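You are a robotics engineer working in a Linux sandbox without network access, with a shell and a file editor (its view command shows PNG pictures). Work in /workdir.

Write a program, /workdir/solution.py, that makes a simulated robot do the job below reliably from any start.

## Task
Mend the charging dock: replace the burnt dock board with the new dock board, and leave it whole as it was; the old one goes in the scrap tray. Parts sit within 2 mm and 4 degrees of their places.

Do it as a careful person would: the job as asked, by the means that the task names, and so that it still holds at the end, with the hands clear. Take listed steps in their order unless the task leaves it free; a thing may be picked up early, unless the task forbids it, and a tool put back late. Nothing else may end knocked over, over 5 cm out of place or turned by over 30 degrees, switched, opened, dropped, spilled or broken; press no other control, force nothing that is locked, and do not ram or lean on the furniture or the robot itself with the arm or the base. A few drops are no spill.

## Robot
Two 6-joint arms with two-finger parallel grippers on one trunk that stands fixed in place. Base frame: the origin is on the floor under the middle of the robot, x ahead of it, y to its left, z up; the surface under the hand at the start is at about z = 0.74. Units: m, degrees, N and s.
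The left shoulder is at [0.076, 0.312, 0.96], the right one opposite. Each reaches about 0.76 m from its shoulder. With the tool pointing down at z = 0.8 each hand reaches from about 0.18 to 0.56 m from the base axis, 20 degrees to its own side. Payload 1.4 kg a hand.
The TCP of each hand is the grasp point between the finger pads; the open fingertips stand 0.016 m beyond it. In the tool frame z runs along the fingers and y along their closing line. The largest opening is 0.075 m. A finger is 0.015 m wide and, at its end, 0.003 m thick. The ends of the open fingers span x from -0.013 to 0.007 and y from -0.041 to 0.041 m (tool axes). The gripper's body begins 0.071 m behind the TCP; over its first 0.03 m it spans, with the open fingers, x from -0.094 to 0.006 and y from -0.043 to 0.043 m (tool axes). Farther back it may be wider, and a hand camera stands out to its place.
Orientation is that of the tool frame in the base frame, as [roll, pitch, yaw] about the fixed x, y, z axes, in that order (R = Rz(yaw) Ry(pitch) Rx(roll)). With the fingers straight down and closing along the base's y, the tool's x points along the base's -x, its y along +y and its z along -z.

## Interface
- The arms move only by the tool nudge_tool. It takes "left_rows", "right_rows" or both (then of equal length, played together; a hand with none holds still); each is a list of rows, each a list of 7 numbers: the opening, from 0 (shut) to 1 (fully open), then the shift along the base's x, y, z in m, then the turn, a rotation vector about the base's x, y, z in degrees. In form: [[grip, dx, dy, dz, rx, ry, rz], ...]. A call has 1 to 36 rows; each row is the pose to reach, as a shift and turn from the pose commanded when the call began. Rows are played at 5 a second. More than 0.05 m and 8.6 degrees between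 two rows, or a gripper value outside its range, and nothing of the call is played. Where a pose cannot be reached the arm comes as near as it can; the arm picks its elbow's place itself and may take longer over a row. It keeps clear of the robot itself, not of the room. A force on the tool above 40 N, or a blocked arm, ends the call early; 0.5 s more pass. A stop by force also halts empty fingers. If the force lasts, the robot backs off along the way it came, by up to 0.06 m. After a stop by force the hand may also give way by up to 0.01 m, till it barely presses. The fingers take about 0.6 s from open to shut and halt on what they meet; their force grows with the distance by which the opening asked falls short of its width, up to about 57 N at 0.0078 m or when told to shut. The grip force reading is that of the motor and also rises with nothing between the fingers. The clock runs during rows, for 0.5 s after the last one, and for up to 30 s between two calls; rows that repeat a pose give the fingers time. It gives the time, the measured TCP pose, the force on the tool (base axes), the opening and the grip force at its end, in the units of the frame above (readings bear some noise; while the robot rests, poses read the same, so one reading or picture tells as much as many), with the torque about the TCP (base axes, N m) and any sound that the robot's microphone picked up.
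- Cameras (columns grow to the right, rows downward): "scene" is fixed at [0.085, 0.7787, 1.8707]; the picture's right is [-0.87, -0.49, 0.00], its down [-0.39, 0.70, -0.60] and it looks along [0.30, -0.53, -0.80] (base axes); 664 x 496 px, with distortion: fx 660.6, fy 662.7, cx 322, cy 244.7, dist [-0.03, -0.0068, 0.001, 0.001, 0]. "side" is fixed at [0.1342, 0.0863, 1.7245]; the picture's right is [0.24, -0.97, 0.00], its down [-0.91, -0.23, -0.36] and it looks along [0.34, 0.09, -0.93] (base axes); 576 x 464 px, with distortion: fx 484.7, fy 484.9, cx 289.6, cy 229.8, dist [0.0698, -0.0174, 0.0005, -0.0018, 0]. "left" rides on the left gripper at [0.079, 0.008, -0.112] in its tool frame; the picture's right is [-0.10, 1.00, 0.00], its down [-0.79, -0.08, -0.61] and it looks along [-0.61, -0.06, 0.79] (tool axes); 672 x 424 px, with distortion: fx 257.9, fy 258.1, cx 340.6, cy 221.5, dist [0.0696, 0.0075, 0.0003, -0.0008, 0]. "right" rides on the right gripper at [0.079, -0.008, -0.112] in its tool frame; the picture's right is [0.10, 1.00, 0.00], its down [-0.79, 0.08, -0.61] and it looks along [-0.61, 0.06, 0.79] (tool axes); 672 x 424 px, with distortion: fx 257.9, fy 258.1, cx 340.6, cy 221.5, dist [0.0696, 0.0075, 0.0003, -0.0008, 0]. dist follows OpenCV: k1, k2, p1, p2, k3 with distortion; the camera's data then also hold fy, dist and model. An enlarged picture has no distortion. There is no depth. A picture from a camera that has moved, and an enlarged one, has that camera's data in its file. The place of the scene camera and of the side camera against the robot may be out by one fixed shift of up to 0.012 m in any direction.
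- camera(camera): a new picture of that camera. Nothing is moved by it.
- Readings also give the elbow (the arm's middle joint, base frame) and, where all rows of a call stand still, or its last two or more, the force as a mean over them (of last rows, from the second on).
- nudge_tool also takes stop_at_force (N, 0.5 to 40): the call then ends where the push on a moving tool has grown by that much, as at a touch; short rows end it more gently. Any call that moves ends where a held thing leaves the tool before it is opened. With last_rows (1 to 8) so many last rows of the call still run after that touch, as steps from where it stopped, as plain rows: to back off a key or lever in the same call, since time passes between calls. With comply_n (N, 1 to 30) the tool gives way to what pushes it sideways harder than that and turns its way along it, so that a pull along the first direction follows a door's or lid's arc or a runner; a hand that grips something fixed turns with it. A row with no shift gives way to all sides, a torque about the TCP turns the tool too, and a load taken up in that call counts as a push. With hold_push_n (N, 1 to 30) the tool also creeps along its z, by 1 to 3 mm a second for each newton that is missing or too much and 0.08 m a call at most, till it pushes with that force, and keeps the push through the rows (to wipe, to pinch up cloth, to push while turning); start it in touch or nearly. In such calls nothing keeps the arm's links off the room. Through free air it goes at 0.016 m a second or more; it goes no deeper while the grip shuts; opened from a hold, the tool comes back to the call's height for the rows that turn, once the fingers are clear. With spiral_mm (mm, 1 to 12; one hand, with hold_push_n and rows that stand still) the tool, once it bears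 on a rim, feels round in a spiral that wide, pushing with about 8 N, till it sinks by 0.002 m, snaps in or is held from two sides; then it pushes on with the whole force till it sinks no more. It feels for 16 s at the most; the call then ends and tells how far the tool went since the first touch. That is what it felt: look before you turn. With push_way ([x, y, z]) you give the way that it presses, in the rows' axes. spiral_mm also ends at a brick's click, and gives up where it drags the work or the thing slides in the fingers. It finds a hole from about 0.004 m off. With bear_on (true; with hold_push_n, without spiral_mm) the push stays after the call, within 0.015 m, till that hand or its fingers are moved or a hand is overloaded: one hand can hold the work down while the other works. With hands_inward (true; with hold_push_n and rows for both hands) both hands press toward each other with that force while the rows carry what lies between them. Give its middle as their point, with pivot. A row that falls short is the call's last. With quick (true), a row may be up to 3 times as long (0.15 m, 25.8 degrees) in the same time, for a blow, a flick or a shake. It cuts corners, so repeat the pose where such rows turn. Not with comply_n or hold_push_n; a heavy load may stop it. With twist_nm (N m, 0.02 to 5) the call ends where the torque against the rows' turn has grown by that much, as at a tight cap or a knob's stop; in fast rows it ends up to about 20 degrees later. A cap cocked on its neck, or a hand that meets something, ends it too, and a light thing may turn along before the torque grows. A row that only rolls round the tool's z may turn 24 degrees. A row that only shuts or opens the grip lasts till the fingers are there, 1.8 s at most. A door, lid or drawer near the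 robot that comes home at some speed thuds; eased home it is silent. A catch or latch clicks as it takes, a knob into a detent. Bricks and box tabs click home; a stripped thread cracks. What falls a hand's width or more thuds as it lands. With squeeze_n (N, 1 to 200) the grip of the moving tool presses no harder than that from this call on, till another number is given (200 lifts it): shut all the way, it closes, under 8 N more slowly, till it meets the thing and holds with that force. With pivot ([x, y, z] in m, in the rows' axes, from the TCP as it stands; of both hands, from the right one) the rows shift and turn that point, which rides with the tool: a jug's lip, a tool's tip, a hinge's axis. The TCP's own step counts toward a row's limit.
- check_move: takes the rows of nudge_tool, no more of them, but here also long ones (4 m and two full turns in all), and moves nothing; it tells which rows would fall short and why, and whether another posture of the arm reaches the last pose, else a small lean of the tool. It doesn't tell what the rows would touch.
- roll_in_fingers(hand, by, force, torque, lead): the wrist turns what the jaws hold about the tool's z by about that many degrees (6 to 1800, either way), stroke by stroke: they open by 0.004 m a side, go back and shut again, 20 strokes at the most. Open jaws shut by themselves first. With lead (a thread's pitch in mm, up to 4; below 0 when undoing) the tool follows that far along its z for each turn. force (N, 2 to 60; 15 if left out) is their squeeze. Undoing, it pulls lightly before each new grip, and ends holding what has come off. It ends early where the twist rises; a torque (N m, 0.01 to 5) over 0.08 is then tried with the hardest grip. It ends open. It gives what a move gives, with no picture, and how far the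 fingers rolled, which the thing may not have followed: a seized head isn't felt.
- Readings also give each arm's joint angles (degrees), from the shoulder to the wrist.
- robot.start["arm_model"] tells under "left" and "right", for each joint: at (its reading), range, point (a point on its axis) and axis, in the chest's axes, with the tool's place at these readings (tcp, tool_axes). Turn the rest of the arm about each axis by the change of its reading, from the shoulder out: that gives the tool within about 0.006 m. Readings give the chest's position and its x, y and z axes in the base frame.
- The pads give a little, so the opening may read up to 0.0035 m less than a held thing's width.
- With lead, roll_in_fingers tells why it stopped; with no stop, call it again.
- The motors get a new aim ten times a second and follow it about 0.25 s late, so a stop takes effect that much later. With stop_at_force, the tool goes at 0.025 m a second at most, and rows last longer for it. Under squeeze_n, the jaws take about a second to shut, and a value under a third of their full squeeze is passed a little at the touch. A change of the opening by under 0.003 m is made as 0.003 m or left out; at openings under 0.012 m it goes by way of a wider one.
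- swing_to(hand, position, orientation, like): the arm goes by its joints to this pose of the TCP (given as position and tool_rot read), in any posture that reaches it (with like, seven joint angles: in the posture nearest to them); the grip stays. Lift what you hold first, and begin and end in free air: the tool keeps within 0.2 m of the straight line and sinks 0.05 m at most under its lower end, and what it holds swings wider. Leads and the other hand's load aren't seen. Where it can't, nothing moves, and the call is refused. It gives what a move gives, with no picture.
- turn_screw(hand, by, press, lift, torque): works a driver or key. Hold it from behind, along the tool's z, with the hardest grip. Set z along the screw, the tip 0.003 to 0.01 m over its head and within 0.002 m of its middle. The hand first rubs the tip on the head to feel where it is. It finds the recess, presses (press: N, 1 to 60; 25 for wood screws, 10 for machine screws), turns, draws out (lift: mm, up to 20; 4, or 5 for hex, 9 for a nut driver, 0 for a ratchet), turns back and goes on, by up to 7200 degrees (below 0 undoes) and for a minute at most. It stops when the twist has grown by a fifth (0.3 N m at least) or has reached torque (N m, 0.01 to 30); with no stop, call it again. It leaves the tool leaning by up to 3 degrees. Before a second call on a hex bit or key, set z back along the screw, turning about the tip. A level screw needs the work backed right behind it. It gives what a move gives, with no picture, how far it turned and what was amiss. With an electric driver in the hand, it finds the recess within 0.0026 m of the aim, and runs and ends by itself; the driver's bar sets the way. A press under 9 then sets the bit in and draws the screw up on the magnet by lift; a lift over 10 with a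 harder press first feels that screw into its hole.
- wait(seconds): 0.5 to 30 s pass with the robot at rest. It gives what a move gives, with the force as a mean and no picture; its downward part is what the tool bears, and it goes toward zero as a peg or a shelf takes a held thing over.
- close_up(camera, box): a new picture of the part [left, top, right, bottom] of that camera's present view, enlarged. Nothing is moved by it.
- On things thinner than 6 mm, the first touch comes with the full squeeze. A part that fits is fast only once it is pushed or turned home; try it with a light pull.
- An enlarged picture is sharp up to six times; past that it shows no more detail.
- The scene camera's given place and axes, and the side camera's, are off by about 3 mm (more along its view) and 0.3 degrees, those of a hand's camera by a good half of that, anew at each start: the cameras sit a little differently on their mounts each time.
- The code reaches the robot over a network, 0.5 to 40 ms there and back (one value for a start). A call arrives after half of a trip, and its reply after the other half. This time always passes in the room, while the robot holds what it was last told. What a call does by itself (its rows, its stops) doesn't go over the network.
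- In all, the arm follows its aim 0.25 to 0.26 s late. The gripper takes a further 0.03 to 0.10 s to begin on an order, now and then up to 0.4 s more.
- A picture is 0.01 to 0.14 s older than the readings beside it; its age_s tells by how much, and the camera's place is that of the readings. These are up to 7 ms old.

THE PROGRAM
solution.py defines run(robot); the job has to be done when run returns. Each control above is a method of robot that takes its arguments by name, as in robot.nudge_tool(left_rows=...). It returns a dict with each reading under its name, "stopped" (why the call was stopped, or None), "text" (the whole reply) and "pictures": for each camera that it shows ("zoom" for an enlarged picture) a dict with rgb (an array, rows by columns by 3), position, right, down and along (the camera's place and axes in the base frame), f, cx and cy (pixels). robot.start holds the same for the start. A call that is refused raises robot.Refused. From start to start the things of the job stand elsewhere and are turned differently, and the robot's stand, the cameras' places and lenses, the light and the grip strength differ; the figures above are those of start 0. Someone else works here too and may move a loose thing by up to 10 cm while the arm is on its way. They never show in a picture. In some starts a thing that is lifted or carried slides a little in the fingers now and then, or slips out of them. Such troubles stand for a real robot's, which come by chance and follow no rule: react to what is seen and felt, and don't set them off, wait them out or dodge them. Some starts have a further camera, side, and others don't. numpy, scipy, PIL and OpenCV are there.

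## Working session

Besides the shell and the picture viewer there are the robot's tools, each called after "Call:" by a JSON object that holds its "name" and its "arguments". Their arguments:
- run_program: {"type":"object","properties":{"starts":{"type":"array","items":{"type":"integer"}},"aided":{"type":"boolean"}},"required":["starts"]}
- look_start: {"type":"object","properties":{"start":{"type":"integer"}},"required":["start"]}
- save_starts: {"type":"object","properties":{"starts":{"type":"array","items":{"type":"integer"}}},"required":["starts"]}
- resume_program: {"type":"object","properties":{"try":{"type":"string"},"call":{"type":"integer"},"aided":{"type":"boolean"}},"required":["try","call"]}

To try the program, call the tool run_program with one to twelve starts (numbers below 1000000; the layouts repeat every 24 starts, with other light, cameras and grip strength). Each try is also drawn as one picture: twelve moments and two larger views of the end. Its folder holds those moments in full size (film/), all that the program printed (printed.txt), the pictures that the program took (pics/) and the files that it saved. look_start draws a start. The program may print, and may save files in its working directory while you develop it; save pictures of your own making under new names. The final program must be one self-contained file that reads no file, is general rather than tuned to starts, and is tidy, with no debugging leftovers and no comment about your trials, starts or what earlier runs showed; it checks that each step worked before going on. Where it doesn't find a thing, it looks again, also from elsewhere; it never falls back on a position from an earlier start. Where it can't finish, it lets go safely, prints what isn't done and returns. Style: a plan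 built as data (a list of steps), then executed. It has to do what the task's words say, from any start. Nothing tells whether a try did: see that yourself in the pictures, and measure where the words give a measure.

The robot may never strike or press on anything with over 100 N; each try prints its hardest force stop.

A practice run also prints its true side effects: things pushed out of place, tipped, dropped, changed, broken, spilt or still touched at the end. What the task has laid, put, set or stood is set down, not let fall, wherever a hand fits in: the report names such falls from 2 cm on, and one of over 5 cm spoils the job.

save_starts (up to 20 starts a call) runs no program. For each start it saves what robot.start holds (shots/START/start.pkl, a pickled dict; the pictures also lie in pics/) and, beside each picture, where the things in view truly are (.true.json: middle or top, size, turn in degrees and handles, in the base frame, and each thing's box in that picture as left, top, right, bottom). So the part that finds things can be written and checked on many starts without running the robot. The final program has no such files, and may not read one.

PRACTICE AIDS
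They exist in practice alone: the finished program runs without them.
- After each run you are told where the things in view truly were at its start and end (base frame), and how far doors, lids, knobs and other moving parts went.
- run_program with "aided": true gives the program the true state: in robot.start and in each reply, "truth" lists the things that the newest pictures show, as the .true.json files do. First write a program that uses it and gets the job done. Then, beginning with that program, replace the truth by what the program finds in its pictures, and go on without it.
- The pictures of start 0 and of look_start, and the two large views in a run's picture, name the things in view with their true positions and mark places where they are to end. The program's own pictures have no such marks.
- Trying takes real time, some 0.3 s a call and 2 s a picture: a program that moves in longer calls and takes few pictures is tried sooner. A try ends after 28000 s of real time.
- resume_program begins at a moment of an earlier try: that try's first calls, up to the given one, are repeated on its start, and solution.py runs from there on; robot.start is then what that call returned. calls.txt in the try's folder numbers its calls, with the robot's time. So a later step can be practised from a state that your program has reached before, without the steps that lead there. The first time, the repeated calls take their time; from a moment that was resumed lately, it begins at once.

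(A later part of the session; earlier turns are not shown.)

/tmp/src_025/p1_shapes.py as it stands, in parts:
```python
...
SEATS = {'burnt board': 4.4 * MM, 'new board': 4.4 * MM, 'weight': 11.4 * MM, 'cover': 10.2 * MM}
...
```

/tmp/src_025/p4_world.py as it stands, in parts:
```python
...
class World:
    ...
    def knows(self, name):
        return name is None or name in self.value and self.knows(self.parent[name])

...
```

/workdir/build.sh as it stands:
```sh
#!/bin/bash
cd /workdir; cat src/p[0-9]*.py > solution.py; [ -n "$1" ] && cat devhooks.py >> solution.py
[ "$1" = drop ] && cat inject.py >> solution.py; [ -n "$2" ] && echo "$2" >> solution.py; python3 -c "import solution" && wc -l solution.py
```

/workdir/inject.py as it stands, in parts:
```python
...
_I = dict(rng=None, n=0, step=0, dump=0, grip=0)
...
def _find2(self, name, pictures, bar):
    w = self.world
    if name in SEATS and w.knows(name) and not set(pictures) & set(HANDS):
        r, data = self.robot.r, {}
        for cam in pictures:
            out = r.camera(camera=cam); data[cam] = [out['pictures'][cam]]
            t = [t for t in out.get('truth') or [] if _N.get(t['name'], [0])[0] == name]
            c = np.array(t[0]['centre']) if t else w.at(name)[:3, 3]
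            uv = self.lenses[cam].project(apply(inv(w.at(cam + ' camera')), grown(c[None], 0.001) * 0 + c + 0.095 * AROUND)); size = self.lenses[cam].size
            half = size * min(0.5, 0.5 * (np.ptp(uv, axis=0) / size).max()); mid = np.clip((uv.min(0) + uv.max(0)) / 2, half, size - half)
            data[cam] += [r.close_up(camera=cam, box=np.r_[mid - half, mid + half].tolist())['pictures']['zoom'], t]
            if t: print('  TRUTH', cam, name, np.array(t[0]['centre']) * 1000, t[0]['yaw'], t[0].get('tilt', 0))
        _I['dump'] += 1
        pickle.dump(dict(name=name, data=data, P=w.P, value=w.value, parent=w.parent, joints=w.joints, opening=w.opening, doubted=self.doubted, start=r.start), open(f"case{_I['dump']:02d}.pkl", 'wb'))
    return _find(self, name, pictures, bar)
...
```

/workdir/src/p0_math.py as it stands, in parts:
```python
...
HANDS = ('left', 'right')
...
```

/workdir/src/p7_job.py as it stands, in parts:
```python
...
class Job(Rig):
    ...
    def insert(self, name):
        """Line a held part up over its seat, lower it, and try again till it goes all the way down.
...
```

```bash
cd /workdir; sed -n '1,48p' runs/028_start47/printed.txt | sed 's/ sd \[[^]]*\]//; s/  */ /g' | cut -c1-165; grep -c . solution.py; ls runs | tail -3
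```

```text
STEP seat the cover c0 t2
 examine #3 scene cover n4 at (324,320,31.3 y29.2 t106.0) t8 merit 1.14 q0.68 s1.00 c0.92 (324,321,31.0 y29.9 t105.6)
 see#3 c3 scene cover ok q0.68 s1.00 c0.92 inn [ 0.2 -0.1 1.3 0.4 -0.7 -0.2] (324,321,30.7 y29.9 t105.6) err [-5.2 4.7 -0.6] -0.1 tt106 
 travel c4 left (306,347,125.3 y137.1 t179.4) err [-0.2 0.9 2.7]
 examine #4 left cover n3 at (324,321,30.7 y29.9 t105.6) t11 merit 1.08 q0.64 s0.92 c0.88 (331,324,38.7 y30.5 t105.2)
 see#4 c5 left cover ok q0.64 s0.92 c0.88 inn [ 7.5 -7.4 -3.2 0.4 -0.7 0.2] (323,323,33.6 y29.9 t105.5) err [-5.5 6.9 2.4] -0.1 tt106 
 travel c6 left (251,329,231.0 y155.0 t179.7) err [ 0.4 -0.1 0.8]
 find cover True in ['side', 'scene'] bar 0.9 t13
 leg cover left tilt 0 w56 goal True (301,349,7.1 y30.0 t14.1) t14
 fingers c7 left (0.075,) -> 74.9 0.0N
 travel c8 left (300,364,80.2 y120.2 t134.6) err [-0.2 -0.1 0.9]
 see#5 c9 left cover ok q0.62 s0.95 c0.85 inn [ 3.9 -1.9 3.2 -1. 0. -1. ] (323,324,34.3 y29.9 t105.5) err [-6.3 7.4 3.1] -0.1 tt106 
 settle c10 left (298,364,59.7 y119.9 t err [-1.1 -0.2 -0.2] 0.2 F[0.5, 0.3, 0.7]
 see#6 c11 left cover ok q0.64 s0.86 c0.66 inn [ 0.3 0.7 1.1 -0.5 -0. -0.1] (322,323,33.7 y29.9 t105.6) err [-6.5 7. 2.4] -0.1 tt106 
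 settle c12 left (299,365,39.6 y119.9 t err [0.2 0.8 0.4] 0.1 F[1.4, 1.1, 0.4]
 see#7 c13 left cover ok q0.63 s0.78 c0.51 inn [-0.2 0.4 -0.1 -0.5 0.1 0.1] (322,323,33.2 y29.9 t105.6) err [-6.6 6.6 1.8] -0.1 tt106 
 settle c14 left (299,363,20.3 y119.8 t err [-0.2 -0.2 -0.3] 0.3 F[-1.5, -0.3, -0.1]
 see#8 c15 left cover ok q0.57 s0.68 c0.41 inn [-0.3 0.8 -0.8 -0.2 0.1 0. ] (322,322,32.4 y30.0 t105.7) err [-6.7 5.9 1.1] -0.0 tt106 
 fingers c16 left (0.0, 200) -> 54.9 51.0N
 settle c17 left (298,363,30.8 y120.3 t err [ 1. -0.1 0.9] 0.2 F[0.7, 0.5, -1.0]
 settle c18 left (299,364,42.5 y120.3 t err [1.1 0.6 0.5] 0.1 F[-0.1, 0.0, -1.5]
 settle c19 left (298,363,58.1 y119.7 t err [ 0.3 -0.5 0.2] 0.5 F[0.3, 0.6, -1.2]
 see#9 c20 left cover ok q0.62 s0.62 c0.37 inn [-0.5 0.1 0.4 -0.1 -0.3 -0.1] (322,322,70.5 y30.3 t105.7) err [-6. 6.4 2.1] 0.3 tt106 
 leg cover left tilt 0 w56 goal True (301,349,7.1 y30.0 t14.1) t31
 travel c22 left (294,357,79.5 y119.6 t133.9) err [-1.1 -0.9 -0.6]
 see#10 c23 left cover ok q0.70 s0.62 c0.56 inn [-0. 0. 0. 0.1 0. 0.1] (299,348,31.5 y30.0 t14.0) err [-6.2 -0.7 2.4] 0.0 tt14 
 settle c25 left (296,358,60.6 y120.2 t err [ 0.4 0. -0.5] 0.3 F[-0.1, 0.0, -1.1]
 lower c26 cover [ 0.7 -1.7 1.6 0.2 0.1 -0.4] F[0.4, -0.4, 2.2]
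 bear c27 left 0 F[-0.8, 0.4, 0.6] [298.2 356.3 797.8] w54.9
 fingers c28 left (0.075,) -> 74.9 0.0N
 settle c29 left (299,355,96.0 y119.9 t err [ 0.3 -0.8 0.3] 0.3 F[-1.1, -0.5, 0.0]
 travel c30 left (251,329,231.3 y154.8 t179.6) err [ 0.7 -0.9 1.3]
 examine #13 scene cover n6 at (307,349,-0.0 y-150.0 t0.0) t56 merit 1.28 q0.80 s1.00 c0.96 (306,351,0.3 y29.7 t0.3)
 see#13 c33 scene cover ok q0.80 s1.00 c0.96 inn [-0. 1.7 0.3 -0.3 -0.1 -0.3] (306,351,-0.0 y29.7 t0.3) err [-6.3 5.7 -0.2] -0.3 tt0 
 travel c34 left (298,359,125.8 y139.5 t180.0) err [0.3 0.4 0. ]
 examine #14 left cover n3 at (306,351,-0.0 y29.7 t0.3) t58 merit 1.29 q0.82 s1.00 c0.96 (307,349,4.1 y30.1 t0.3)
 see#14 c35 left cover ok q0.82 s1.00 c0.96 inn [ 0.7 -1.8 4.1 0.2 -0.2 0.3] (306,351,0.7 y29.8 t0.2) err [-6.5 5.9 0.5] -0.2 tt0 
 travel c36 left (250,329,232.2 y154.8 t179.5) err [-0.7 -0.3 0.9]
 find cover True in ['side', 'scene'] bar 0.9 t59
 leg cover left tilt 0 w56 goal True (430,185,10.2 y-61.4 t0.0) t60
 fingers c37 left (0.075,) -> 74.9 0.1N
 travel c39 left (300,359,109.0 y-60.3 t179.6) err [-0.6 -0.9 -1.7]
 see#15 c40 left cover ok q0.67 s1.00 c0.85 inn [-0.2 0.2 0.4 0.3 -0.3 -0.1] (306,351,0.5 y29.8 t0.2) err [-6.4 5.6 0.3] -0.2 tt0 
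 settle c41 left (301,360,91.0 y-60.2 t err [0.7 0.1 0.6] 0.2 F[-1.1, -0.3, 0.5]
 see#16 c42 left cover ok q0.68 s1.00 c0.86 inn [-0.5 -0.7 -0.1 0.1 -0.1 -0.3] (306,350,0.3 y29.8 t0.2) err [-6.4 5.5 0.2] -0.2 tt0 
 settle c43 left (300,359,69.7 y-60.0 t err [ 0.1 -0. -0.6] 0.3 F[0.0, 0.1, 0.0]
 see#17 c44 left cover ok q0.68 s0.97 c0.83 inn [-0.1 0.3 -0.4 0.2 -0.1 -0. ] (306,350,0.2 y29.8 t0.2) err [-6.4 5.4 0.1] -0.2 tt0 
 settle c45 left (301,359,52.6 y-60.4 t err [ 0.3 -0. 0.4] 0.2 F[0.6, 0.6, 1.1]
1833
026_start47
027_start47
028_start47
```

```bash
cd /workdir && python3 - <<'E'
import sys; sys.path.insert(0,'/workdir'); from ed import *
sub('inject.py', "if name in SEATS and w.knows(name) and not set(pictures) & set(HANDS):", "if name in SEATS and w.knows(name) and not set(pictures) & set(HANDS) and _I['dump'] < 14:")
sub('inject.py', "doubted=self.doubted, start=r.start)", "doubted=self.doubted, seated=self.seated, start=r.start)")
E
./build.sh drop "SEED, PER_STEP, P_OVER, P_ELSE, WHICH, ATTEMPTS = 1, 1, 0.4, 0.12, {'base': 0.7}, 5"
```

```text
2179 solution.py
```

Call:
{"name": "run_program", "arguments": {"starts": [42,43,44,45,50,71], "aided": true}}

```text
start 42: the program ran to its end; ended at 742 s after 543 calls; force stops 0; side effects: none; picture: runs/029_start42/film.png
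truly, at the start (base frame, m): dock base middle [0.478, 0.03, 0.75], turned -64.0 degrees; new dock board middle [0.632, 0.266, 0.754], turned 105.0 degrees; dock cover middle [0.478, 0.03, 0.781], turned -64.0 degrees; burnt dock board middle [0.478, 0.03, 0.759], turned -64.0 degrees; dock scrap top [0.575, -0.17, 0.744], turned -93.0 degrees; rubber stamp middle [0.375, 0.1, 0.779], turned -86.0 degrees; board rest middle [0.555, 0.32, 0.747], turned -86.0 degrees; scrap tray middle [0.575, -0.17, 0.754], turned -93.0 degrees
truly, at the end (base frame, m): dock base middle [0.369, -0.081, 0.75], turned -45.0 degrees; new dock board middle [0.372, -0.084, 0.765], turned -45.0 degrees; steel weight middle [0.372, -0.084, 0.764], turned -44.0 degrees; dock cover middle [0.538, 0.129, 0.771], turned 180.0 degrees; burnt dock board middle [0.576, -0.168, 0.758], turned -33.0 degrees; dock scrap top [0.575, -0.17, 0.744], turned -93.0 degrees; rubber stamp middle [0.375, 0.1, 0.779], turned -86.0 degrees; board rest middle [0.555, 0.32, 0.747], turned -86.0 degrees; scrap tray middle [0.575, -0.17, 0.754], turned -93.0 degrees
-0.2 -0.1 -0.2 -0. ] sd [2.  2.  2.  2.6 2.5 2.5] (386,-92,49.6 y-44.7 t0.5) err [3.8 2.1 1.6] 0.3 tt0 [21.9 -0.5 38.2 -0.2 -0.5 -0. ]
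  see#168 c474 right base ok q0.54 s0.49 c0.59 inn [-0.8 -0.7  1.4  0.1  0.2  0.4] sd [5.4 7.4 3.7 1.3 1.  1.3] (370,-76,0.0 y-44.6 t0.0) err [4.5 1.6 0.2] 0.4 tt0 
  settle c476 right (370,-77,63.7 y135.3 t err [-1.2  0.4  0.2] 0.3 F[0.5, 0.1, -3.3]
  see#169 c477 right weight ok q0.70 s0.81 c0.78 inn [-0.  -0.   0.2  0.1  0.2  0. ] sd [0.3 0.2 0.4 0.7 0.3 0.3] (369,-76,45.7 y-44.8 t0.3) err [ 5.2 -0.   0.7] 0.2 tt0 [-1.2 -0.6 34.3 -0.1  0.3 -0.2]
  see#169 c477 right base ok q0.54 s0.30 c0.48 inn [ 1.3 -0.6  0.  -0.4  0.1 -0.2] sd [1.7 2.5 1.1 0.6 0.5 0.4] (371,-76,0.0 y-44.6 t0.0) err [4.8 1.8 0.2] 0.4 tt0 
DROP 4 weight over row 1 high 34
  drive failed c479 right (374,-74,59.7 y135.5 t179.4) F[-0.3, 0.7, 0.3] q [29.5 37.4 97.3 46.6 90.1 74.2] lead [ 0.  -0.6 -0.3  0.2 -0.5 -0. ] w0.0
While trying to seat the weight: a move was stopped (injected drop)
  fingers c481 right (0.06,) -> 60.2 0.0N
  travel c483 right (248,-334,222.0 y-155.0 t179.2) err [-1.8 -4.3 -8. ]
  TRUTH side weight [372. -84. 764.] -44.0 1
  TRUTH scene weight [372. -84. 764.] -44.0 1
  examine #172 scene weight n28 at (371,-76,11.4 y-44.6 t0.0) t927 merit 1.19 q0.73 s0.60 c0.93 (366,-95,4.9 y-44.3 t1.5)
  see#172 c486 scene weight ok q0.73 s0.60 c0.93 inn [-2.2 11.9  5.  -1.5  0.3 -0.5] sd [ 9.1  9.3  6.3  8.   8.  10. ] (363,-100,-0.1 y-44.3 t1.5) err [ -8.8 -15.6 -20.1] -0.3 tt1 [ 11.  -21.9 -11.5  -1.5   0.3   0.3]
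  travel c487 right (367,-88,72.9 y-105.6 t179.4) err [1.4 1.7 0.2]
  examine #173 right weight n3 at (363,-100,-0.1 y-44.3 t1.5) t931 merit 0.77 q0.47 s0.71 c0.61 (371,-91,5.9 y-44.2 t17.3)
  see#173 c488 right weight ok q0.47 s0.71 c0.61 inn [ -0.5  11.1   6.4 -15.8  -1.1  -0.1] sd [ 6.2 10.6  5.7  1.8  1.4  1.5] (369,-93,5.2 y-44.3 t17.5) err [ -2.3  -8.5 -15. ] -0.3 tt1 [ 10.6 -13.2  -6.2 -17.5  -0.1   0.3]
  travel c489 right (245,-337,224.1 y-154.7 t178.9) err [-3.2 -2.3  2.1]
  find weight True in ['side', 'scene'] bar 0.9 t934
While trying to seat the weight: no hand can get at the weight
While trying to seat the weight: no hand can get at the weight
While trying to seat the weight: no hand can get at the weight
While trying to seat the weight: no hand can get at the weight
Not done: seat the weight; seat the cover; press the cover home; put the dock back where it stood; take the hands clear.
calls 511 pics 191 time 959 cpu 176

start 43: the program ran to its end; ended at 298 s after 212 calls; force stops 0; side effects: none; picture: runs/029_start43/film.png
truly, at the start (base frame, m): dock base middle [0.455, 0.043, 0.75], turned -80.0 degrees; new dock board middle [0.478, 0.274, 0.758], turned 68.0 degrees; dock cover middle [0.455, 0.043, 0.781], turned -80.0 degrees; burnt dock board middle [0.455, 0.043, 0.759], turned -80.0 degrees; dock scrap top [0.525, -0.27, 0.744], turned -93.0 degrees; rubber stamp middle [0.325, 0.0, 0.779], turned -86.0 degrees; board rest middle [0.44, 0.228, 0.747], turned -50.0 degrees; scrap tray middle [0.525, -0.27, 0.754], turned -93.0 degrees
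truly, at the end (base frame, m): dock base middle [0.459, 0.036, 0.75], turned 150.0 degrees; new dock board middle [0.478, 0.274, 0.758], turned 68.0 degrees; dock cover middle [0.459, 0.036, 0.781], turned 150.0 degrees; burnt dock board middle [0.459, 0.036, 0.759], turned 150.0 degrees; dock scrap top [0.525, -0.27, 0.744], turned -93.0 degrees; board rest middle [0.44, 0.228, 0.747], turned -50.0 degrees; scrap tray middle [0.525, -0.27, 0.754], turned -93.0 degrees; rubber stamp middle [0.325, 0.0, 0.779], turned -86.0 degrees
.2 1.  0.3 0.4 0.3] (454,39,10.2 y-30.5 t0.1) err [-4.7  3.3  0.1] 179.5 tt0 [-0.   0.4  0.   0.  -0.1  0.2]
  settle c178 left (459,48,62.1 y-120.3 t err [-0.4 -0.5 -0.1] 0.2 F[0.8, -0.4, -1.2]
  fingers c179 left (0.0, 200) -> 0.0 41.7N
While trying to pull the cover off: the fingers have not got the cover
  fingers c181 left (0.075,) -> 74.7 0.0N
  travel c183 left (251,330,233.0 y155.1 t179.8) err [1.3 0.1 3. ]
  fingers c188 right (0.0,) -> 0.0 37.6N
  travel c189 right (423,-23,96.4 y149.4 t129.8) err [ 0.5  0.8 -2.3]
  see#77 c190 right base ok q0.37 s0.89 c0.66 inn [-0.4  0.5 -0.1  0.9 -0.   0.1] sd [7.7 6.3 6.6 1.4 1.5 1.1] (454,39,0.0 y-30.7 t0.0) err [-4.9  2.9  0.2] 179.3 tt0 
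  travel c191 right (250,-329,233.5 y-155.3 t179.7) err [-0.2  1.1  3.5]
  fingers c192 left (0.075,) -> 74.7 0.0N
  travel c193 left (460,48,118.8 y-120.8 t179.9) err [ 0.5 -0.3 -1.4]
  see#78 c194 left base ok q0.38 s1.00 c0.87 inn [-0.7  1.8  0.1  0.   0.1 -0.1] sd [10.6  7.2  4.6  1.2  1.7  1.3] (454,39,0.0 y-30.7 t0.0) err [-4.9  3.   0.2] 179.3 tt0 
  settle c196 left (461,48,99.7 y-120.2 t err [ 1.4  0.1 -0.5] 0.4 F[3.1, -2.4, -0.2]
  see#79 c197 left cover ok q0.48 s0.78 c0.86 inn [ 1.   2.   0.7 -0.1 -0.2  0.2] sd [2.3 1.7 1.3 0.4 0.4 0.4] (454,39,10.2 y-30.5 t0.1) err [-4.6  3.4  0.1] 179.5 tt0 [ 0.   0.6  0.   0.  -0.1  0.2]
  settle c198 left (459,49,80.7 y-120.4 t err [-0.8  0.2  0.5] 0.2 F[-0.6, 1.5, -0.4]
  see#80 c199 left cover ok q0.54 s0.76 c0.84 inn [-0.4  0.6 -0.9  0.2  0.1  0. ] sd [1.9 1.3 1.1 0.4 0.4 0.3] (454,39,10.2 y-30.5 t0.1) err [-4.7  3.5  0.1] 179.5 tt0 [ 0.   0.6  0.   0.  -0.1  0.2]
  settle c201 left (459,49,61.2 y-120.4 t err [-0.8  1.  -1. ] 0.3 F[-0.4, -0.6, 0.3]
  see#81 c202 left cover ok q0.52 s0.74 c0.73 inn [-0.2 -3.5  0.  -0.1  0.1 -0. ] sd [1.8 1.3 1.1 0.3 0.4 0.3] (454,39,10.2 y-30.5 t0.1) err [-4.7  3.4  0.1] 179.5 tt0 [ 0.   0.6  0.   0.  -0.1  0.2]
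  settle c205 left (460,48,63.7 y-120.5 t err [ 0.4 -0.4  1.4] 0.2 F[1.5, -0.4, 0.4]
  fingers c206 left (0.0, 200) -> 0.0 38.8N
While trying to pull the cover off: the fingers have not got the cover
  fingers c208 left (0.075,) -> 75.0 0.0N
  travel c210 left (251,332,233.2 y155.2 t179.8) err [1.1 1.9 3.2]
Not done: pull the cover off; set the cover aside; set the weight aside; put the burnt board in the scrap tray; seat the new board; seat the weight; seat the cover; press the cover home; put the dock back where it stood; take the hands clear.
calls 212 pics 83 time 323 cpu 47

start 44: the program ran to its end; ended at 707 s after 526 calls; force stops 0; side effects: none; picture: runs/029_start44/film.png
truly, at the start (base frame, m): dock base middle [0.443, 0.237, 0.75], turned -114.0 degrees; new dock board middle [0.496, 0.068, 0.754], turned -20.0 degrees; dock cover middle [0.443, 0.237, 0.781], turned -114.0 degrees; burnt dock board middle [0.443, 0.237, 0.759], turned -114.0 degrees; dock scrap top [0.525, -0.12, 0.744], turned -93.0 degrees; rubber stamp middle [0.325, 0.15, 0.779], turned -86.0 degrees; board rest middle [0.505, 0.37, 0.747], turned -86.0 degrees; scrap tray middle [0.525, -0.12, 0.754], turned -93.0 degrees
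truly, at the end (base frame, m): dock base middle [0.444, 0.232, 0.75], turned -115.0 degrees; new dock board middle [0.444, 0.232, 0.759], turned -115.0 degrees; steel weight middle [0.444, 0.232, 0.755], turned -114.0 degrees; dock cover middle [0.444, 0.232, 0.781], turned -115.0 degrees; burnt dock board middle [0.532, -0.124, 0.758], turned -138.0 degrees; dock scrap top [0.525, -0.12, 0.744], turned -93.0 degrees; rubber stamp middle [0.325, 0.15, 0.779], turned -86.0 degrees; board rest middle [0.505, 0.37, 0.747], turned -86.0 degrees; scrap tray middle [0.525, -0.12, 0.754], turned -93.0 degrees
 (460,202,61.2 y-105.4 t err [-1.9 -0.  -1. ] 0.2 F[-0.9, -0.2, -0.7]
  see#181 c483 left base ok q0.66 s0.96 c0.77 inn [-0.3 -0.8 -0.1 -0.1  0.  -0.1] sd [2.2 1.5 1.1 0.3 0.4 0.4] (459,192,-0.0 y-15.3 t0.0) err [-1.9 -0.   0.1] -0.3 tt0 
  settle c484 left (463,202,61.5 y-105.3 t err [ 0.8 -0.1 -0.7] 0.1 F[-0.4, -0.3, 0.1]
  fingers c485 left (0.0, 200) -> 55.0 59.0N
  settle c486 left (462,203,72.8 y-105.3 t err [-0.6  0.8  1.2] 0.1 F[-0.7, 0.1, -3.0]
  settle c487 left (464,203,84.3 y-105.2 t err [1.4 0.6 0.6] 0.2 F[1.6, 0.2, -3.8]
  settle c488 left (463,203,99.2 y-105.3 t err [ 0.8  0.7 -0.4] 0.2 F[-1.7, -0.4, -4.4]
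  see#182 c489 left base ok q0.62 s0.94 c0.78 inn [ 0.7 -0.4  0.2  0.1 -0.  -0.1] sd [2.2 2.  1.9 2.3 2.3 2.3] (460,192,37.7 y-15.4 t0.3) err [-2.7 -0.6  0.8] -0.4 tt0 
  leg base left tilt 0 w56 goal True (442,234,0.0 y-114.4 t0.0) t985
  travel c490 left (453,228,86.7 y155.7 t179.6) err [ 1.1 -1.   0.2]
  see#183 c491 left base ok q0.72 s0.94 c0.86 inn [-0.  -0.   0.1  0.   0.   0. ] sd [2.  2.  2.  2.5 2.5 2.5] (443,233,25.3 y-114.3 t0.1) err [-3.1 -0.2  1.4] -0.3 tt0 
DROP 6 base away row 2 high 25
  drive failed c493 left (452,230,73.4 y155.5 t179.5) F[0.7, 0.1, -0.5] q [ 12.1  45.7  79.4  55.1  90.4 -15.9] lead [ 0.  -1.  -0.5  0.9  0.3 -0. ] w55.0
While trying to put the dock back where it stood: a move was stopped (injected drop)
  settle c496 left (453,229,101.5 y155.4 t err [ 0.4 -0.7 -3.9] 0.1 F[-1.2, 0.9, -3.7]
  leg base left tilt 0 w56 goal True (442,234,0.0 y-114.4 t0.0) t1011
  travel c501 left (453,227,86.8 y155.8 t179.7) err [ 0.5 -1.7  0.4]
  see#188 c502 left base ok q0.72 s0.95 c0.89 inn [ -0.    3.1 -11.1  -0.2   0.1   0.2] sd [2.  2.  2.  2.5 2.5 2.5] (445,230,14.3 y-114.0 t0.3) err [-2.5  1.2  1.5] -0.0 tt1 
  settle c504 left (448,230,78.2 y155.2 t err [-1.4 -0.9 -0.3] 0.2 F[0.1, -0.2, -3.4]
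  lower c505 base [-0.3  0.8  0.6  0.2  0.1  0.1] F[-1.6, 0.1, 0.0]
  bear c506 left 0 F[-1.0, 0.1, -0.4] [449.4 230.4 813.1] w55.0
  fingers c507 left (0.075,) -> 75.0 0.0N
  settle c508 left (448,231,110.7 y155.4 t err [-1.6  1.2  0.2] 0.3 F[-0.4, -0.1, -1.1]
  see#189 c509 left base ok q0.72 s1.00 c0.95 inn [-0.1 -0.3  0.3 -0.3  0.1 -0.1] sd [2.2 3.  1.8 1.2 1.  1.6] (443,233,0.0 y-114.4 t0.0) err [-1.   0.7  0.2] 0.6 tt0 
STEP take the hands clear c509 t1024
  travel c510 left (251,333,230.0 y155.0 t179.8) err [1.1 3.1 0. ]
The dock is mended, and the burnt board lies in the scrap tray.
calls 510 pics 189 time 1026 cpu 225

start 45: the program ran to its end; ended at 254 s after 170 calls; force stops 0; side effects: none; picture: runs/029_start45/film.png
truly, at the start (base frame, m): dock base middle [0.493, -0.085, 0.75], turned -74.0 degrees; new dock board middle [0.488, 0.132, 0.754], turned 85.0 degrees; dock cover middle [0.493, -0.085, 0.781], turned -74.0 degrees; burnt dock board middle [0.493, -0.085, 0.759], turned -74.0 degrees; dock scrap top [0.575, -0.32, 0.744], turned -93.0 degrees; rubber stamp middle [0.375, -0.05, 0.779], turned -86.0 degrees; board rest middle [0.555, 0.17, 0.747], turned -86.0 degrees; scrap tray middle [0.575, -0.32, 0.754], turned -93.0 degrees
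truly, at the end (base frame, m): dock base middle [0.489, -0.141, 0.75], turned 30.0 degrees; new dock board middle [0.488, 0.132, 0.754], turned 85.0 degrees; dock cover middle [0.489, -0.141, 0.781], turned 30.0 degrees; burnt dock board middle [0.489, -0.14, 0.759], turned 30.0 degrees; dock scrap top [0.575, -0.32, 0.744], turned -93.0 degrees; rubber stamp middle [0.375, -0.05, 0.779], turned -86.0 degrees; board rest middle [0.555, 0.17, 0.747], turned -86.0 degrees; scrap tray middle [0.575, -0.32, 0.754], turned -93.0 degrees
rr [ 0.1  0.5 -0. ] 0.4 F[0.4, 0.0, 0.1]
  see#68 c140 right cover ok q0.50 s0.72 c0.74 inn [ 0.3 -2.1  0.1 -0.7 -0.1 -0.1] sd [1.6 1.2 0.9 0.3 0.4 0.3] (487,-135,10.2 y-149.6 t0.3) err [-1.7  5.5  0.1] -179.6 tt0 [-0.1  0.3  0.  -0.4 -0.1 -0. ]
  fingers c141 right (0.0, 200) -> 0.0 41.2N
While trying to pull the cover off: the fingers have not got the cover
  fingers c143 right (0.075,) -> 74.9 0.1N
  travel c145 right (252,-330,231.4 y-155.1 t179.8) err [2.3 0.4 1.4]
  fingers c150 left (0.0,) -> 0.0 38.3N
  travel c151 left (455,-73,97.9 y-150.0 t129.4) err [-0.4 -0.8 -0.7]
  see#73 c152 left base ok q0.43 s0.89 c0.69 inn [ 0.8  0.6  0.8  0.3  0.2 -0. ] sd [7.7 6.7 7.6 1.5 1.4 1.2] (487,-135,-0.0 y-149.5 t0.0) err [-2.2  5.8  0.1] -179.5 tt0 
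  travel c153 left (250,328,229.0 y155.2 t179.7) err [ 0.2 -1.9 -1. ]
  fingers c154 right (0.075,) -> 74.9 0.1N
  travel c155 right (493,-145,120.7 y120.2 t179.5) err [ 0.3 -0.6  0.6]
  see#74 c156 right base ok q0.38 s1.00 c0.89 inn [-0.1  1.4 -0.4  1.3  0.2  0.2] sd [10.4  7.5  4.5  1.3  1.7  1.3] (487,-135,-0.0 y-149.5 t0.0) err [-2.2  5.9  0.1] -179.5 tt0 
  settle c157 right (493,-144,99.3 y120.2 t err [ 0.5  0.1 -0.8] 0.2 F[3.2, 1.0, -0.2]
  see#75 c158 right cover ok q0.52 s0.77 c0.88 inn [-0.6  0.2  0.5 -0.2  0.2 -0. ] sd [2.2 1.7 1.3 0.6 0.5 0.7] (487,-135,10.2 y-149.6 t0.4) err [-1.8  5.5  0.1] -179.6 tt0 [-0.2  0.3  0.  -0.4 -0.1 -0.1]
  settle c160 right (492,-145,79.8 y120.3 t err [-0.4 -0.9 -0.4] 0.3 F[0.6, 0.5, -0.6]
  see#76 c161 right cover ok q0.59 s0.73 c0.84 inn [ 0.6  2.1  0.2 -0.1 -0.  -0.3] sd [2.  1.5 1.1 0.4 0.4 0.4] (487,-135,10.2 y-149.6 t0.4) err [-1.7  5.5  0.1] -179.6 tt0 [-0.2  0.3  0.  -0.4 -0.1 -0.1]
  settle c162 right (493,-144,62.7 y120.3 t err [0.3 0.2 0.6] 0.2 F[1.1, -0.3, 0.4]
  see#77 c163 right cover ok q0.49 s0.74 c0.78 inn [ 0.3 -0.2 -0.4 -0.  -0.1  0. ] sd [1.7 1.3 1.  0.3 0.4 0.3] (487,-135,10.2 y-149.6 t0.4) err [-1.8  5.5  0.1] -179.6 tt0 [-0.2  0.3  0.  -0.4 -0.1 -0.1]
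  fingers c164 right (0.0, 200) -> 0.0 37.3N
While trying to pull the cover off: the fingers have not got the cover
  fingers c166 right (0.075,) -> 74.9 0.0N
  travel c168 right (252,-329,233.3 y-155.2 t179.8) err [2.2 1.4 3.3]
Not done: pull the cover off; set the cover aside; set the weight aside; put the burnt board in the scrap tray; seat the new board; seat the weight; seat the cover; press the cover home; put the dock back where it stood; take the hands clear.
calls 170 pics 79 time 289 cpu 50

start 50: the program ran to its end; ended at 783 s after 571 calls; force stops 0; side effects: none; picture: runs/029_start50/film.png
truly, at the start (base frame, m): dock base middle [0.48, 0.028, 0.75], turned -97.0 degrees; new dock board middle [0.529, 0.163, 0.754], turned 31.0 degrees; dock cover middle [0.48, 0.028, 0.781], turned -97.0 degrees; burnt dock board middle [0.48, 0.028, 0.759], turned -97.0 degrees; dock scrap top [0.525, -0.22, 0.744], turned -93.0 degrees; rubber stamp middle [0.325, 0.05, 0.779], turned -86.0 degrees; board rest middle [0.505, 0.27, 0.747], turned -86.0 degrees; scrap tray middle [0.525, -0.22, 0.754], turned -93.0 degrees; leaflet middle [0.727, 0.097, 0.873], turned -83.0 degrees
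truly, at the end (base frame, m): dock base middle [0.486, 0.032, 0.75], turned -95.0 degrees; new dock board middle [0.487, 0.032, 0.759], turned -95.0 degrees; steel weight middle [0.486, 0.033, 0.755], turned -95.0 degrees; dock cover middle [0.486, 0.032, 0.781], turned -95.0 degrees; burnt dock board middle [0.524, -0.218, 0.758], turned -48.0 degrees; dock scrap top [0.525, -0.22, 0.744], turned -93.0 degrees; board rest middle [0.505, 0.27, 0.747], turned -86.0 degrees; scrap tray middle [0.525, -0.22, 0.754], turned -93.0 degrees; rubber stamp middle [0.325, 0.05, 0.779], turned -86.0 degrees
6 s1.00 c0.94 inn [ 2.9  2.8 -0.9  0.4 -0.1 -0.2] sd [ 7.3 10.3  4.5  1.6  1.2  1.5] (424,-23,-0.0 y-139.0 t0.0) err [-5.8 -8.   0.1] -1.0 tt0 
  settle c526 left (428,-27,96.9 y130.8 t err [-1.6  1.7 -4.6] 0.6 F[0.9, -0.6, 0.8]
  see#205 c527 left base ok q0.76 s1.00 c0.94 inn [ 0.1 -0.4  0.6  0.1  0.1  0. ] sd [1.9 2.6 1.4 0.5 0.4 0.4] (424,-23,-0.0 y-139.0 t0.0) err [-5.9 -7.9  0.1] -1.0 tt0 
  settle c529 left (428,-29,81.6 y130.8 t err [-1.1 -0.4  0.1] 0.3 F[-3.5, 2.2, 0.3]
  see#206 c530 left base ok q0.75 s1.00 c0.93 inn [ 0.3 -0.6 -0.5 -0.   0.1 -0. ] sd [1.6 2.2 1.2 0.4 0.3 0.4] (424,-23,-0.0 y-138.9 t0.0) err [-6.  -7.9  0.1] -0.9 tt0 
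  settle c532 left (429,-27,62.3 y131.3 t err [ 0.4  1.2 -1.2] 0.3 F[0.1, -0.1, -0.5]
  see#207 c533 left base ok q0.72 s0.98 c0.89 inn [-2.1 -0.2  0.9  0.2 -0.   0.3] sd [1.4 1.9 1.1 0.4 0.3 0.3] (424,-23,-0.0 y-139.0 t0.0) err [-6.  -7.9  0.1] -1.0 tt0 
  settle c535 left (429,-29,64.1 y131.1 t err [-0.2 -0.3  0.6] 0.2 F[2.0, -1.8, 0.7]
  fingers c536 left (0.0, 200) -> 55.2 58.2N
  settle c537 left (429,-29,73.6 y131.2 t err [-0.1  0.2 -0.1] 0.2 F[-0.8, 0.5, -3.0]
  settle c538 left (429,-30,86.4 y131.1 t err [ 0.  -0.8  0.8] 0.2 F[-0.5, 0.8, -3.8]
  settle c539 left (430,-29,101.5 y131.2 t err [ 0.6 -0.1 -0.2] 0.1 F[-0.1, 1.2, -3.3]
  see#208 c540 left base ok q0.71 s0.95 c0.75 inn [ 0.1 -0.2  0.   0.4 -0.   0.1] sd [2.1 2.4 2.  2.3 2.3 2.3] (424,-23,37.9 y-138.8 t0.4) err [-4.6 -8.9  1. ] -0.8 tt0 
  leg base left tilt 16 w56 goal True (482,21,0.0 y-96.4 t0.0) t1065
  travel c541 left (490,20,90.0 y173.1 t164.0) err [-0.4  0.1  1.5]
  see#209 c542 left base ok q0.72 s0.95 c0.68 inn [-0.  -0.   0.  -0.1  0.   0. ] sd [2.  2.  2.  2.5 2.5 2.5] (482,22,26.4 y-96.8 t0.4) err [ -2.3 -11.2  -0.4] -0.8 tt0 
  settle c544 left (491,19,70.8 y173.7 t err [ 0.5 -1.   1.2] 0.2 F[-0.8, -1.2, -3.0]
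  lower c545 base [-0.2  1.6  0.2  0.3 -0.2  0.3] F[3.2, -2.2, 0.5]
  bear c546 left 0 F[-0.1, -0.6, 2.0] [490.4  20.5 803.1] w55.2
  fingers c547 left (0.075,) -> 75.0 0.1N
  settle c549 left (491,19,102.4 y173.5 t err [ 0.4 -1.4  1. ] 0.4 F[2.2, -1.8, 1.4]
  see#210 c550 left base ok q0.76 s1.00 c0.92 inn [ 1.3  0.3  0.4  0.   0.1 -0.3] sd [2.5 3.  2.  1.  0.9 1.6] (483,20,0.0 y-96.6 t0.0) err [ -3.5 -11.8   0.2] -1.6 tt0 
STEP take the hands clear c550 t1084
  travel c551 left (250,330,229.5 y155.1 t179.5) err [ 0.1 -0.1 -0.5]
The dock is mended, and the burnt board lies in the scrap tray.
calls 551 pics 210 time 1087 cpu 223

start 71: the program ran to its end; ended at 639 s after 517 calls; force stops 0; side effects: none; picture: runs/029_start71/film.png
truly, at the start (base frame, m): dock base middle [0.493, 0.144, 0.75], turned -102.0 degrees; new dock board middle [0.483, 0.391, 0.758], turned 42.0 degrees; dock cover middle [0.493, 0.144, 0.781], turned -102.0 degrees; burnt dock board middle [0.493, 0.144, 0.759], turned -102.0 degrees; dock scrap top [0.575, -0.17, 0.744], turned -93.0 degrees; rubber stamp middle [0.375, 0.1, 0.779], turned -86.0 degrees; board rest middle [0.52, 0.354, 0.747], turned -115.0 degrees; scrap tray middle [0.575, -0.17, 0.754], turned -93.0 degrees
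truly, at the end (base frame, m): dock base middle [0.492, 0.136, 0.75], turned -102.0 degrees; new dock board middle [0.492, 0.136, 0.759], turned -102.0 degrees; dock cover middle [0.492, 0.136, 0.781], turned -102.0 degrees; burnt dock board middle [0.574, -0.172, 0.758], turned 87.0 degrees; dock scrap top [0.575, -0.17, 0.744], turned -93.0 degrees; rubber stamp middle [0.375, 0.1, 0.779], turned -86.0 degrees; board rest middle [0.52, 0.354, 0.747], turned -115.0 degrees; scrap tray middle [0.575, -0.17, 0.754], turned -93.0 degrees
0.1N
  travel c473 left (495,207,119.3 y-120.6 t172.0) err [ 0.2 -0.7 -1.7]
  see#175 c474 left base ok q0.67 s1.00 c0.81 inn [ 1.   0.  -0.1  0.1  0.1 -0.2] sd [3.4 2.5 1.5 0.5 0.6 0.5] (490,200,-0.0 y-30.3 t0.0) err [-6.1  3.6  0.1] 0.7 tt0 
  settle c476 left (494,208,102.0 y-120.2 t err [0.  0.2 1. ] 0.2 F[-2.5, 0.4, -0.9]
  see#176 c477 left base ok q0.70 s1.00 c0.80 inn [-0.7  0.7 -0.4 -0.   0.2  0.2] sd [2.2 1.7 1.1 0.3 0.4 0.4] (490,200,-0.0 y-30.3 t0.0) err [-6.   3.6  0.1] 0.7 tt0 
  settle c478 left (495,207,81.4 y-120.3 t err [ 0.1 -0.2  0.4] 0.1 F[0.2, 0.4, 1.1]
  see#177 c479 left base ok q0.69 s1.00 c0.80 inn [ 0.1  0.3 -0.5 -0.1 -0.   0.1] sd [1.9 1.4 1.  0.3 0.4 0.3] (490,200,-0.0 y-30.3 t0.0) err [-6.   3.6  0.1] 0.7 tt0 
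  settle c480 left (494,207,62.7 y-120.4 t err [-0.3  0.  -0.3] 0.1 F[-0.8, 0.6, 1.1]
  see#178 c481 left base ok q0.69 s0.97 c0.78 inn [-0.3  0.3 -0.2 -0.1  0.1  0. ] sd [1.7 1.3 0.9 0.3 0.3 0.3] (490,200,-0.0 y-30.3 t0.0) err [-6.   3.6  0.1] 0.7 tt0 
  fingers c482 left (0.0, 200) -> 55.0 50.9N
  settle c483 left (496,208,72.4 y-120.0 t err [1.5 0.7 0.2] 0.2 F[-0.6, 0.1, -3.7]
  settle c484 left (495,206,83.8 y-120.1 t err [ 0.6 -0.7 -0.4] 0.2 F[-0.5, -0.2, -3.4]
  settle c485 left (495,207,100.8 y-120.0 t err [-0.1  0.2  0.6] 0.2 F[1.1, -0.2, -3.1]
  see#179 c486 left base ok q0.66 s0.94 c0.69 inn [ 0.3 -0.4  0.5 -0.   0.   0. ] sd [1.9 1.8 1.8 2.2 2.2 2.2] (490,199,39.0 y-30.2 t0.2) err [-5.8  3.3  2.1] 0.8 tt0 
  leg base left tilt 8 w56 goal True (485,139,0.0 y-101.7 t0.0) t852
  travel c487 left (496,137,88.7 y168.6 t171.4) err [ 2.2 -0.2  2. ]
  see#180 c488 left base ok q0.74 s0.94 c0.85 inn [-0.  -0.1  0.1  0.   0.   0. ] sd [2.  2.  2.  2.5 2.5 2.5] (487,139,27.0 y-101.6 t0.5) err [-6.9  1.6  1.1] 0.4 tt1 
  settle c490 left (495,137,68.9 y168.4 t err [0.9 0.4 1.3] 0.3 F[0.4, 0.0, -2.9]
  lower c491 base [-0.   1.3  1.   0.4  0.  -0.2] F[1.3, -0.2, 2.2]
  bear c492 left 0 F[2.1, -1.6, 1.7] [494.2 136.9 802.4] w55.0
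  fingers c493 left (0.075,) -> 75.0 0.0N
  settle c495 left (493,137,99.8 y168.1 t err [-0.8 -0.2 -0.8] 0.2 F[2.4, -0.7, -0.2]
  see#181 c496 left base ok q0.77 s1.00 c0.94 inn [ 0.2  0.2  0.9 -0.2  0.1 -0.1] sd [2.1 2.9 1.8 1.1 0.9 1.6] (486,138,0.0 y-102.1 t0.0) err [-5.9  2.   0.2] -0.1 tt0 
STEP take the hands clear c496 t875
  travel c497 left (249,331,228.4 y154.7 t179.8) err [-0.8  1.3 -1.6]
The dock is mended, and the burnt board lies in the scrap tray.
calls 497 pics 181 time 878 cpu 132
```

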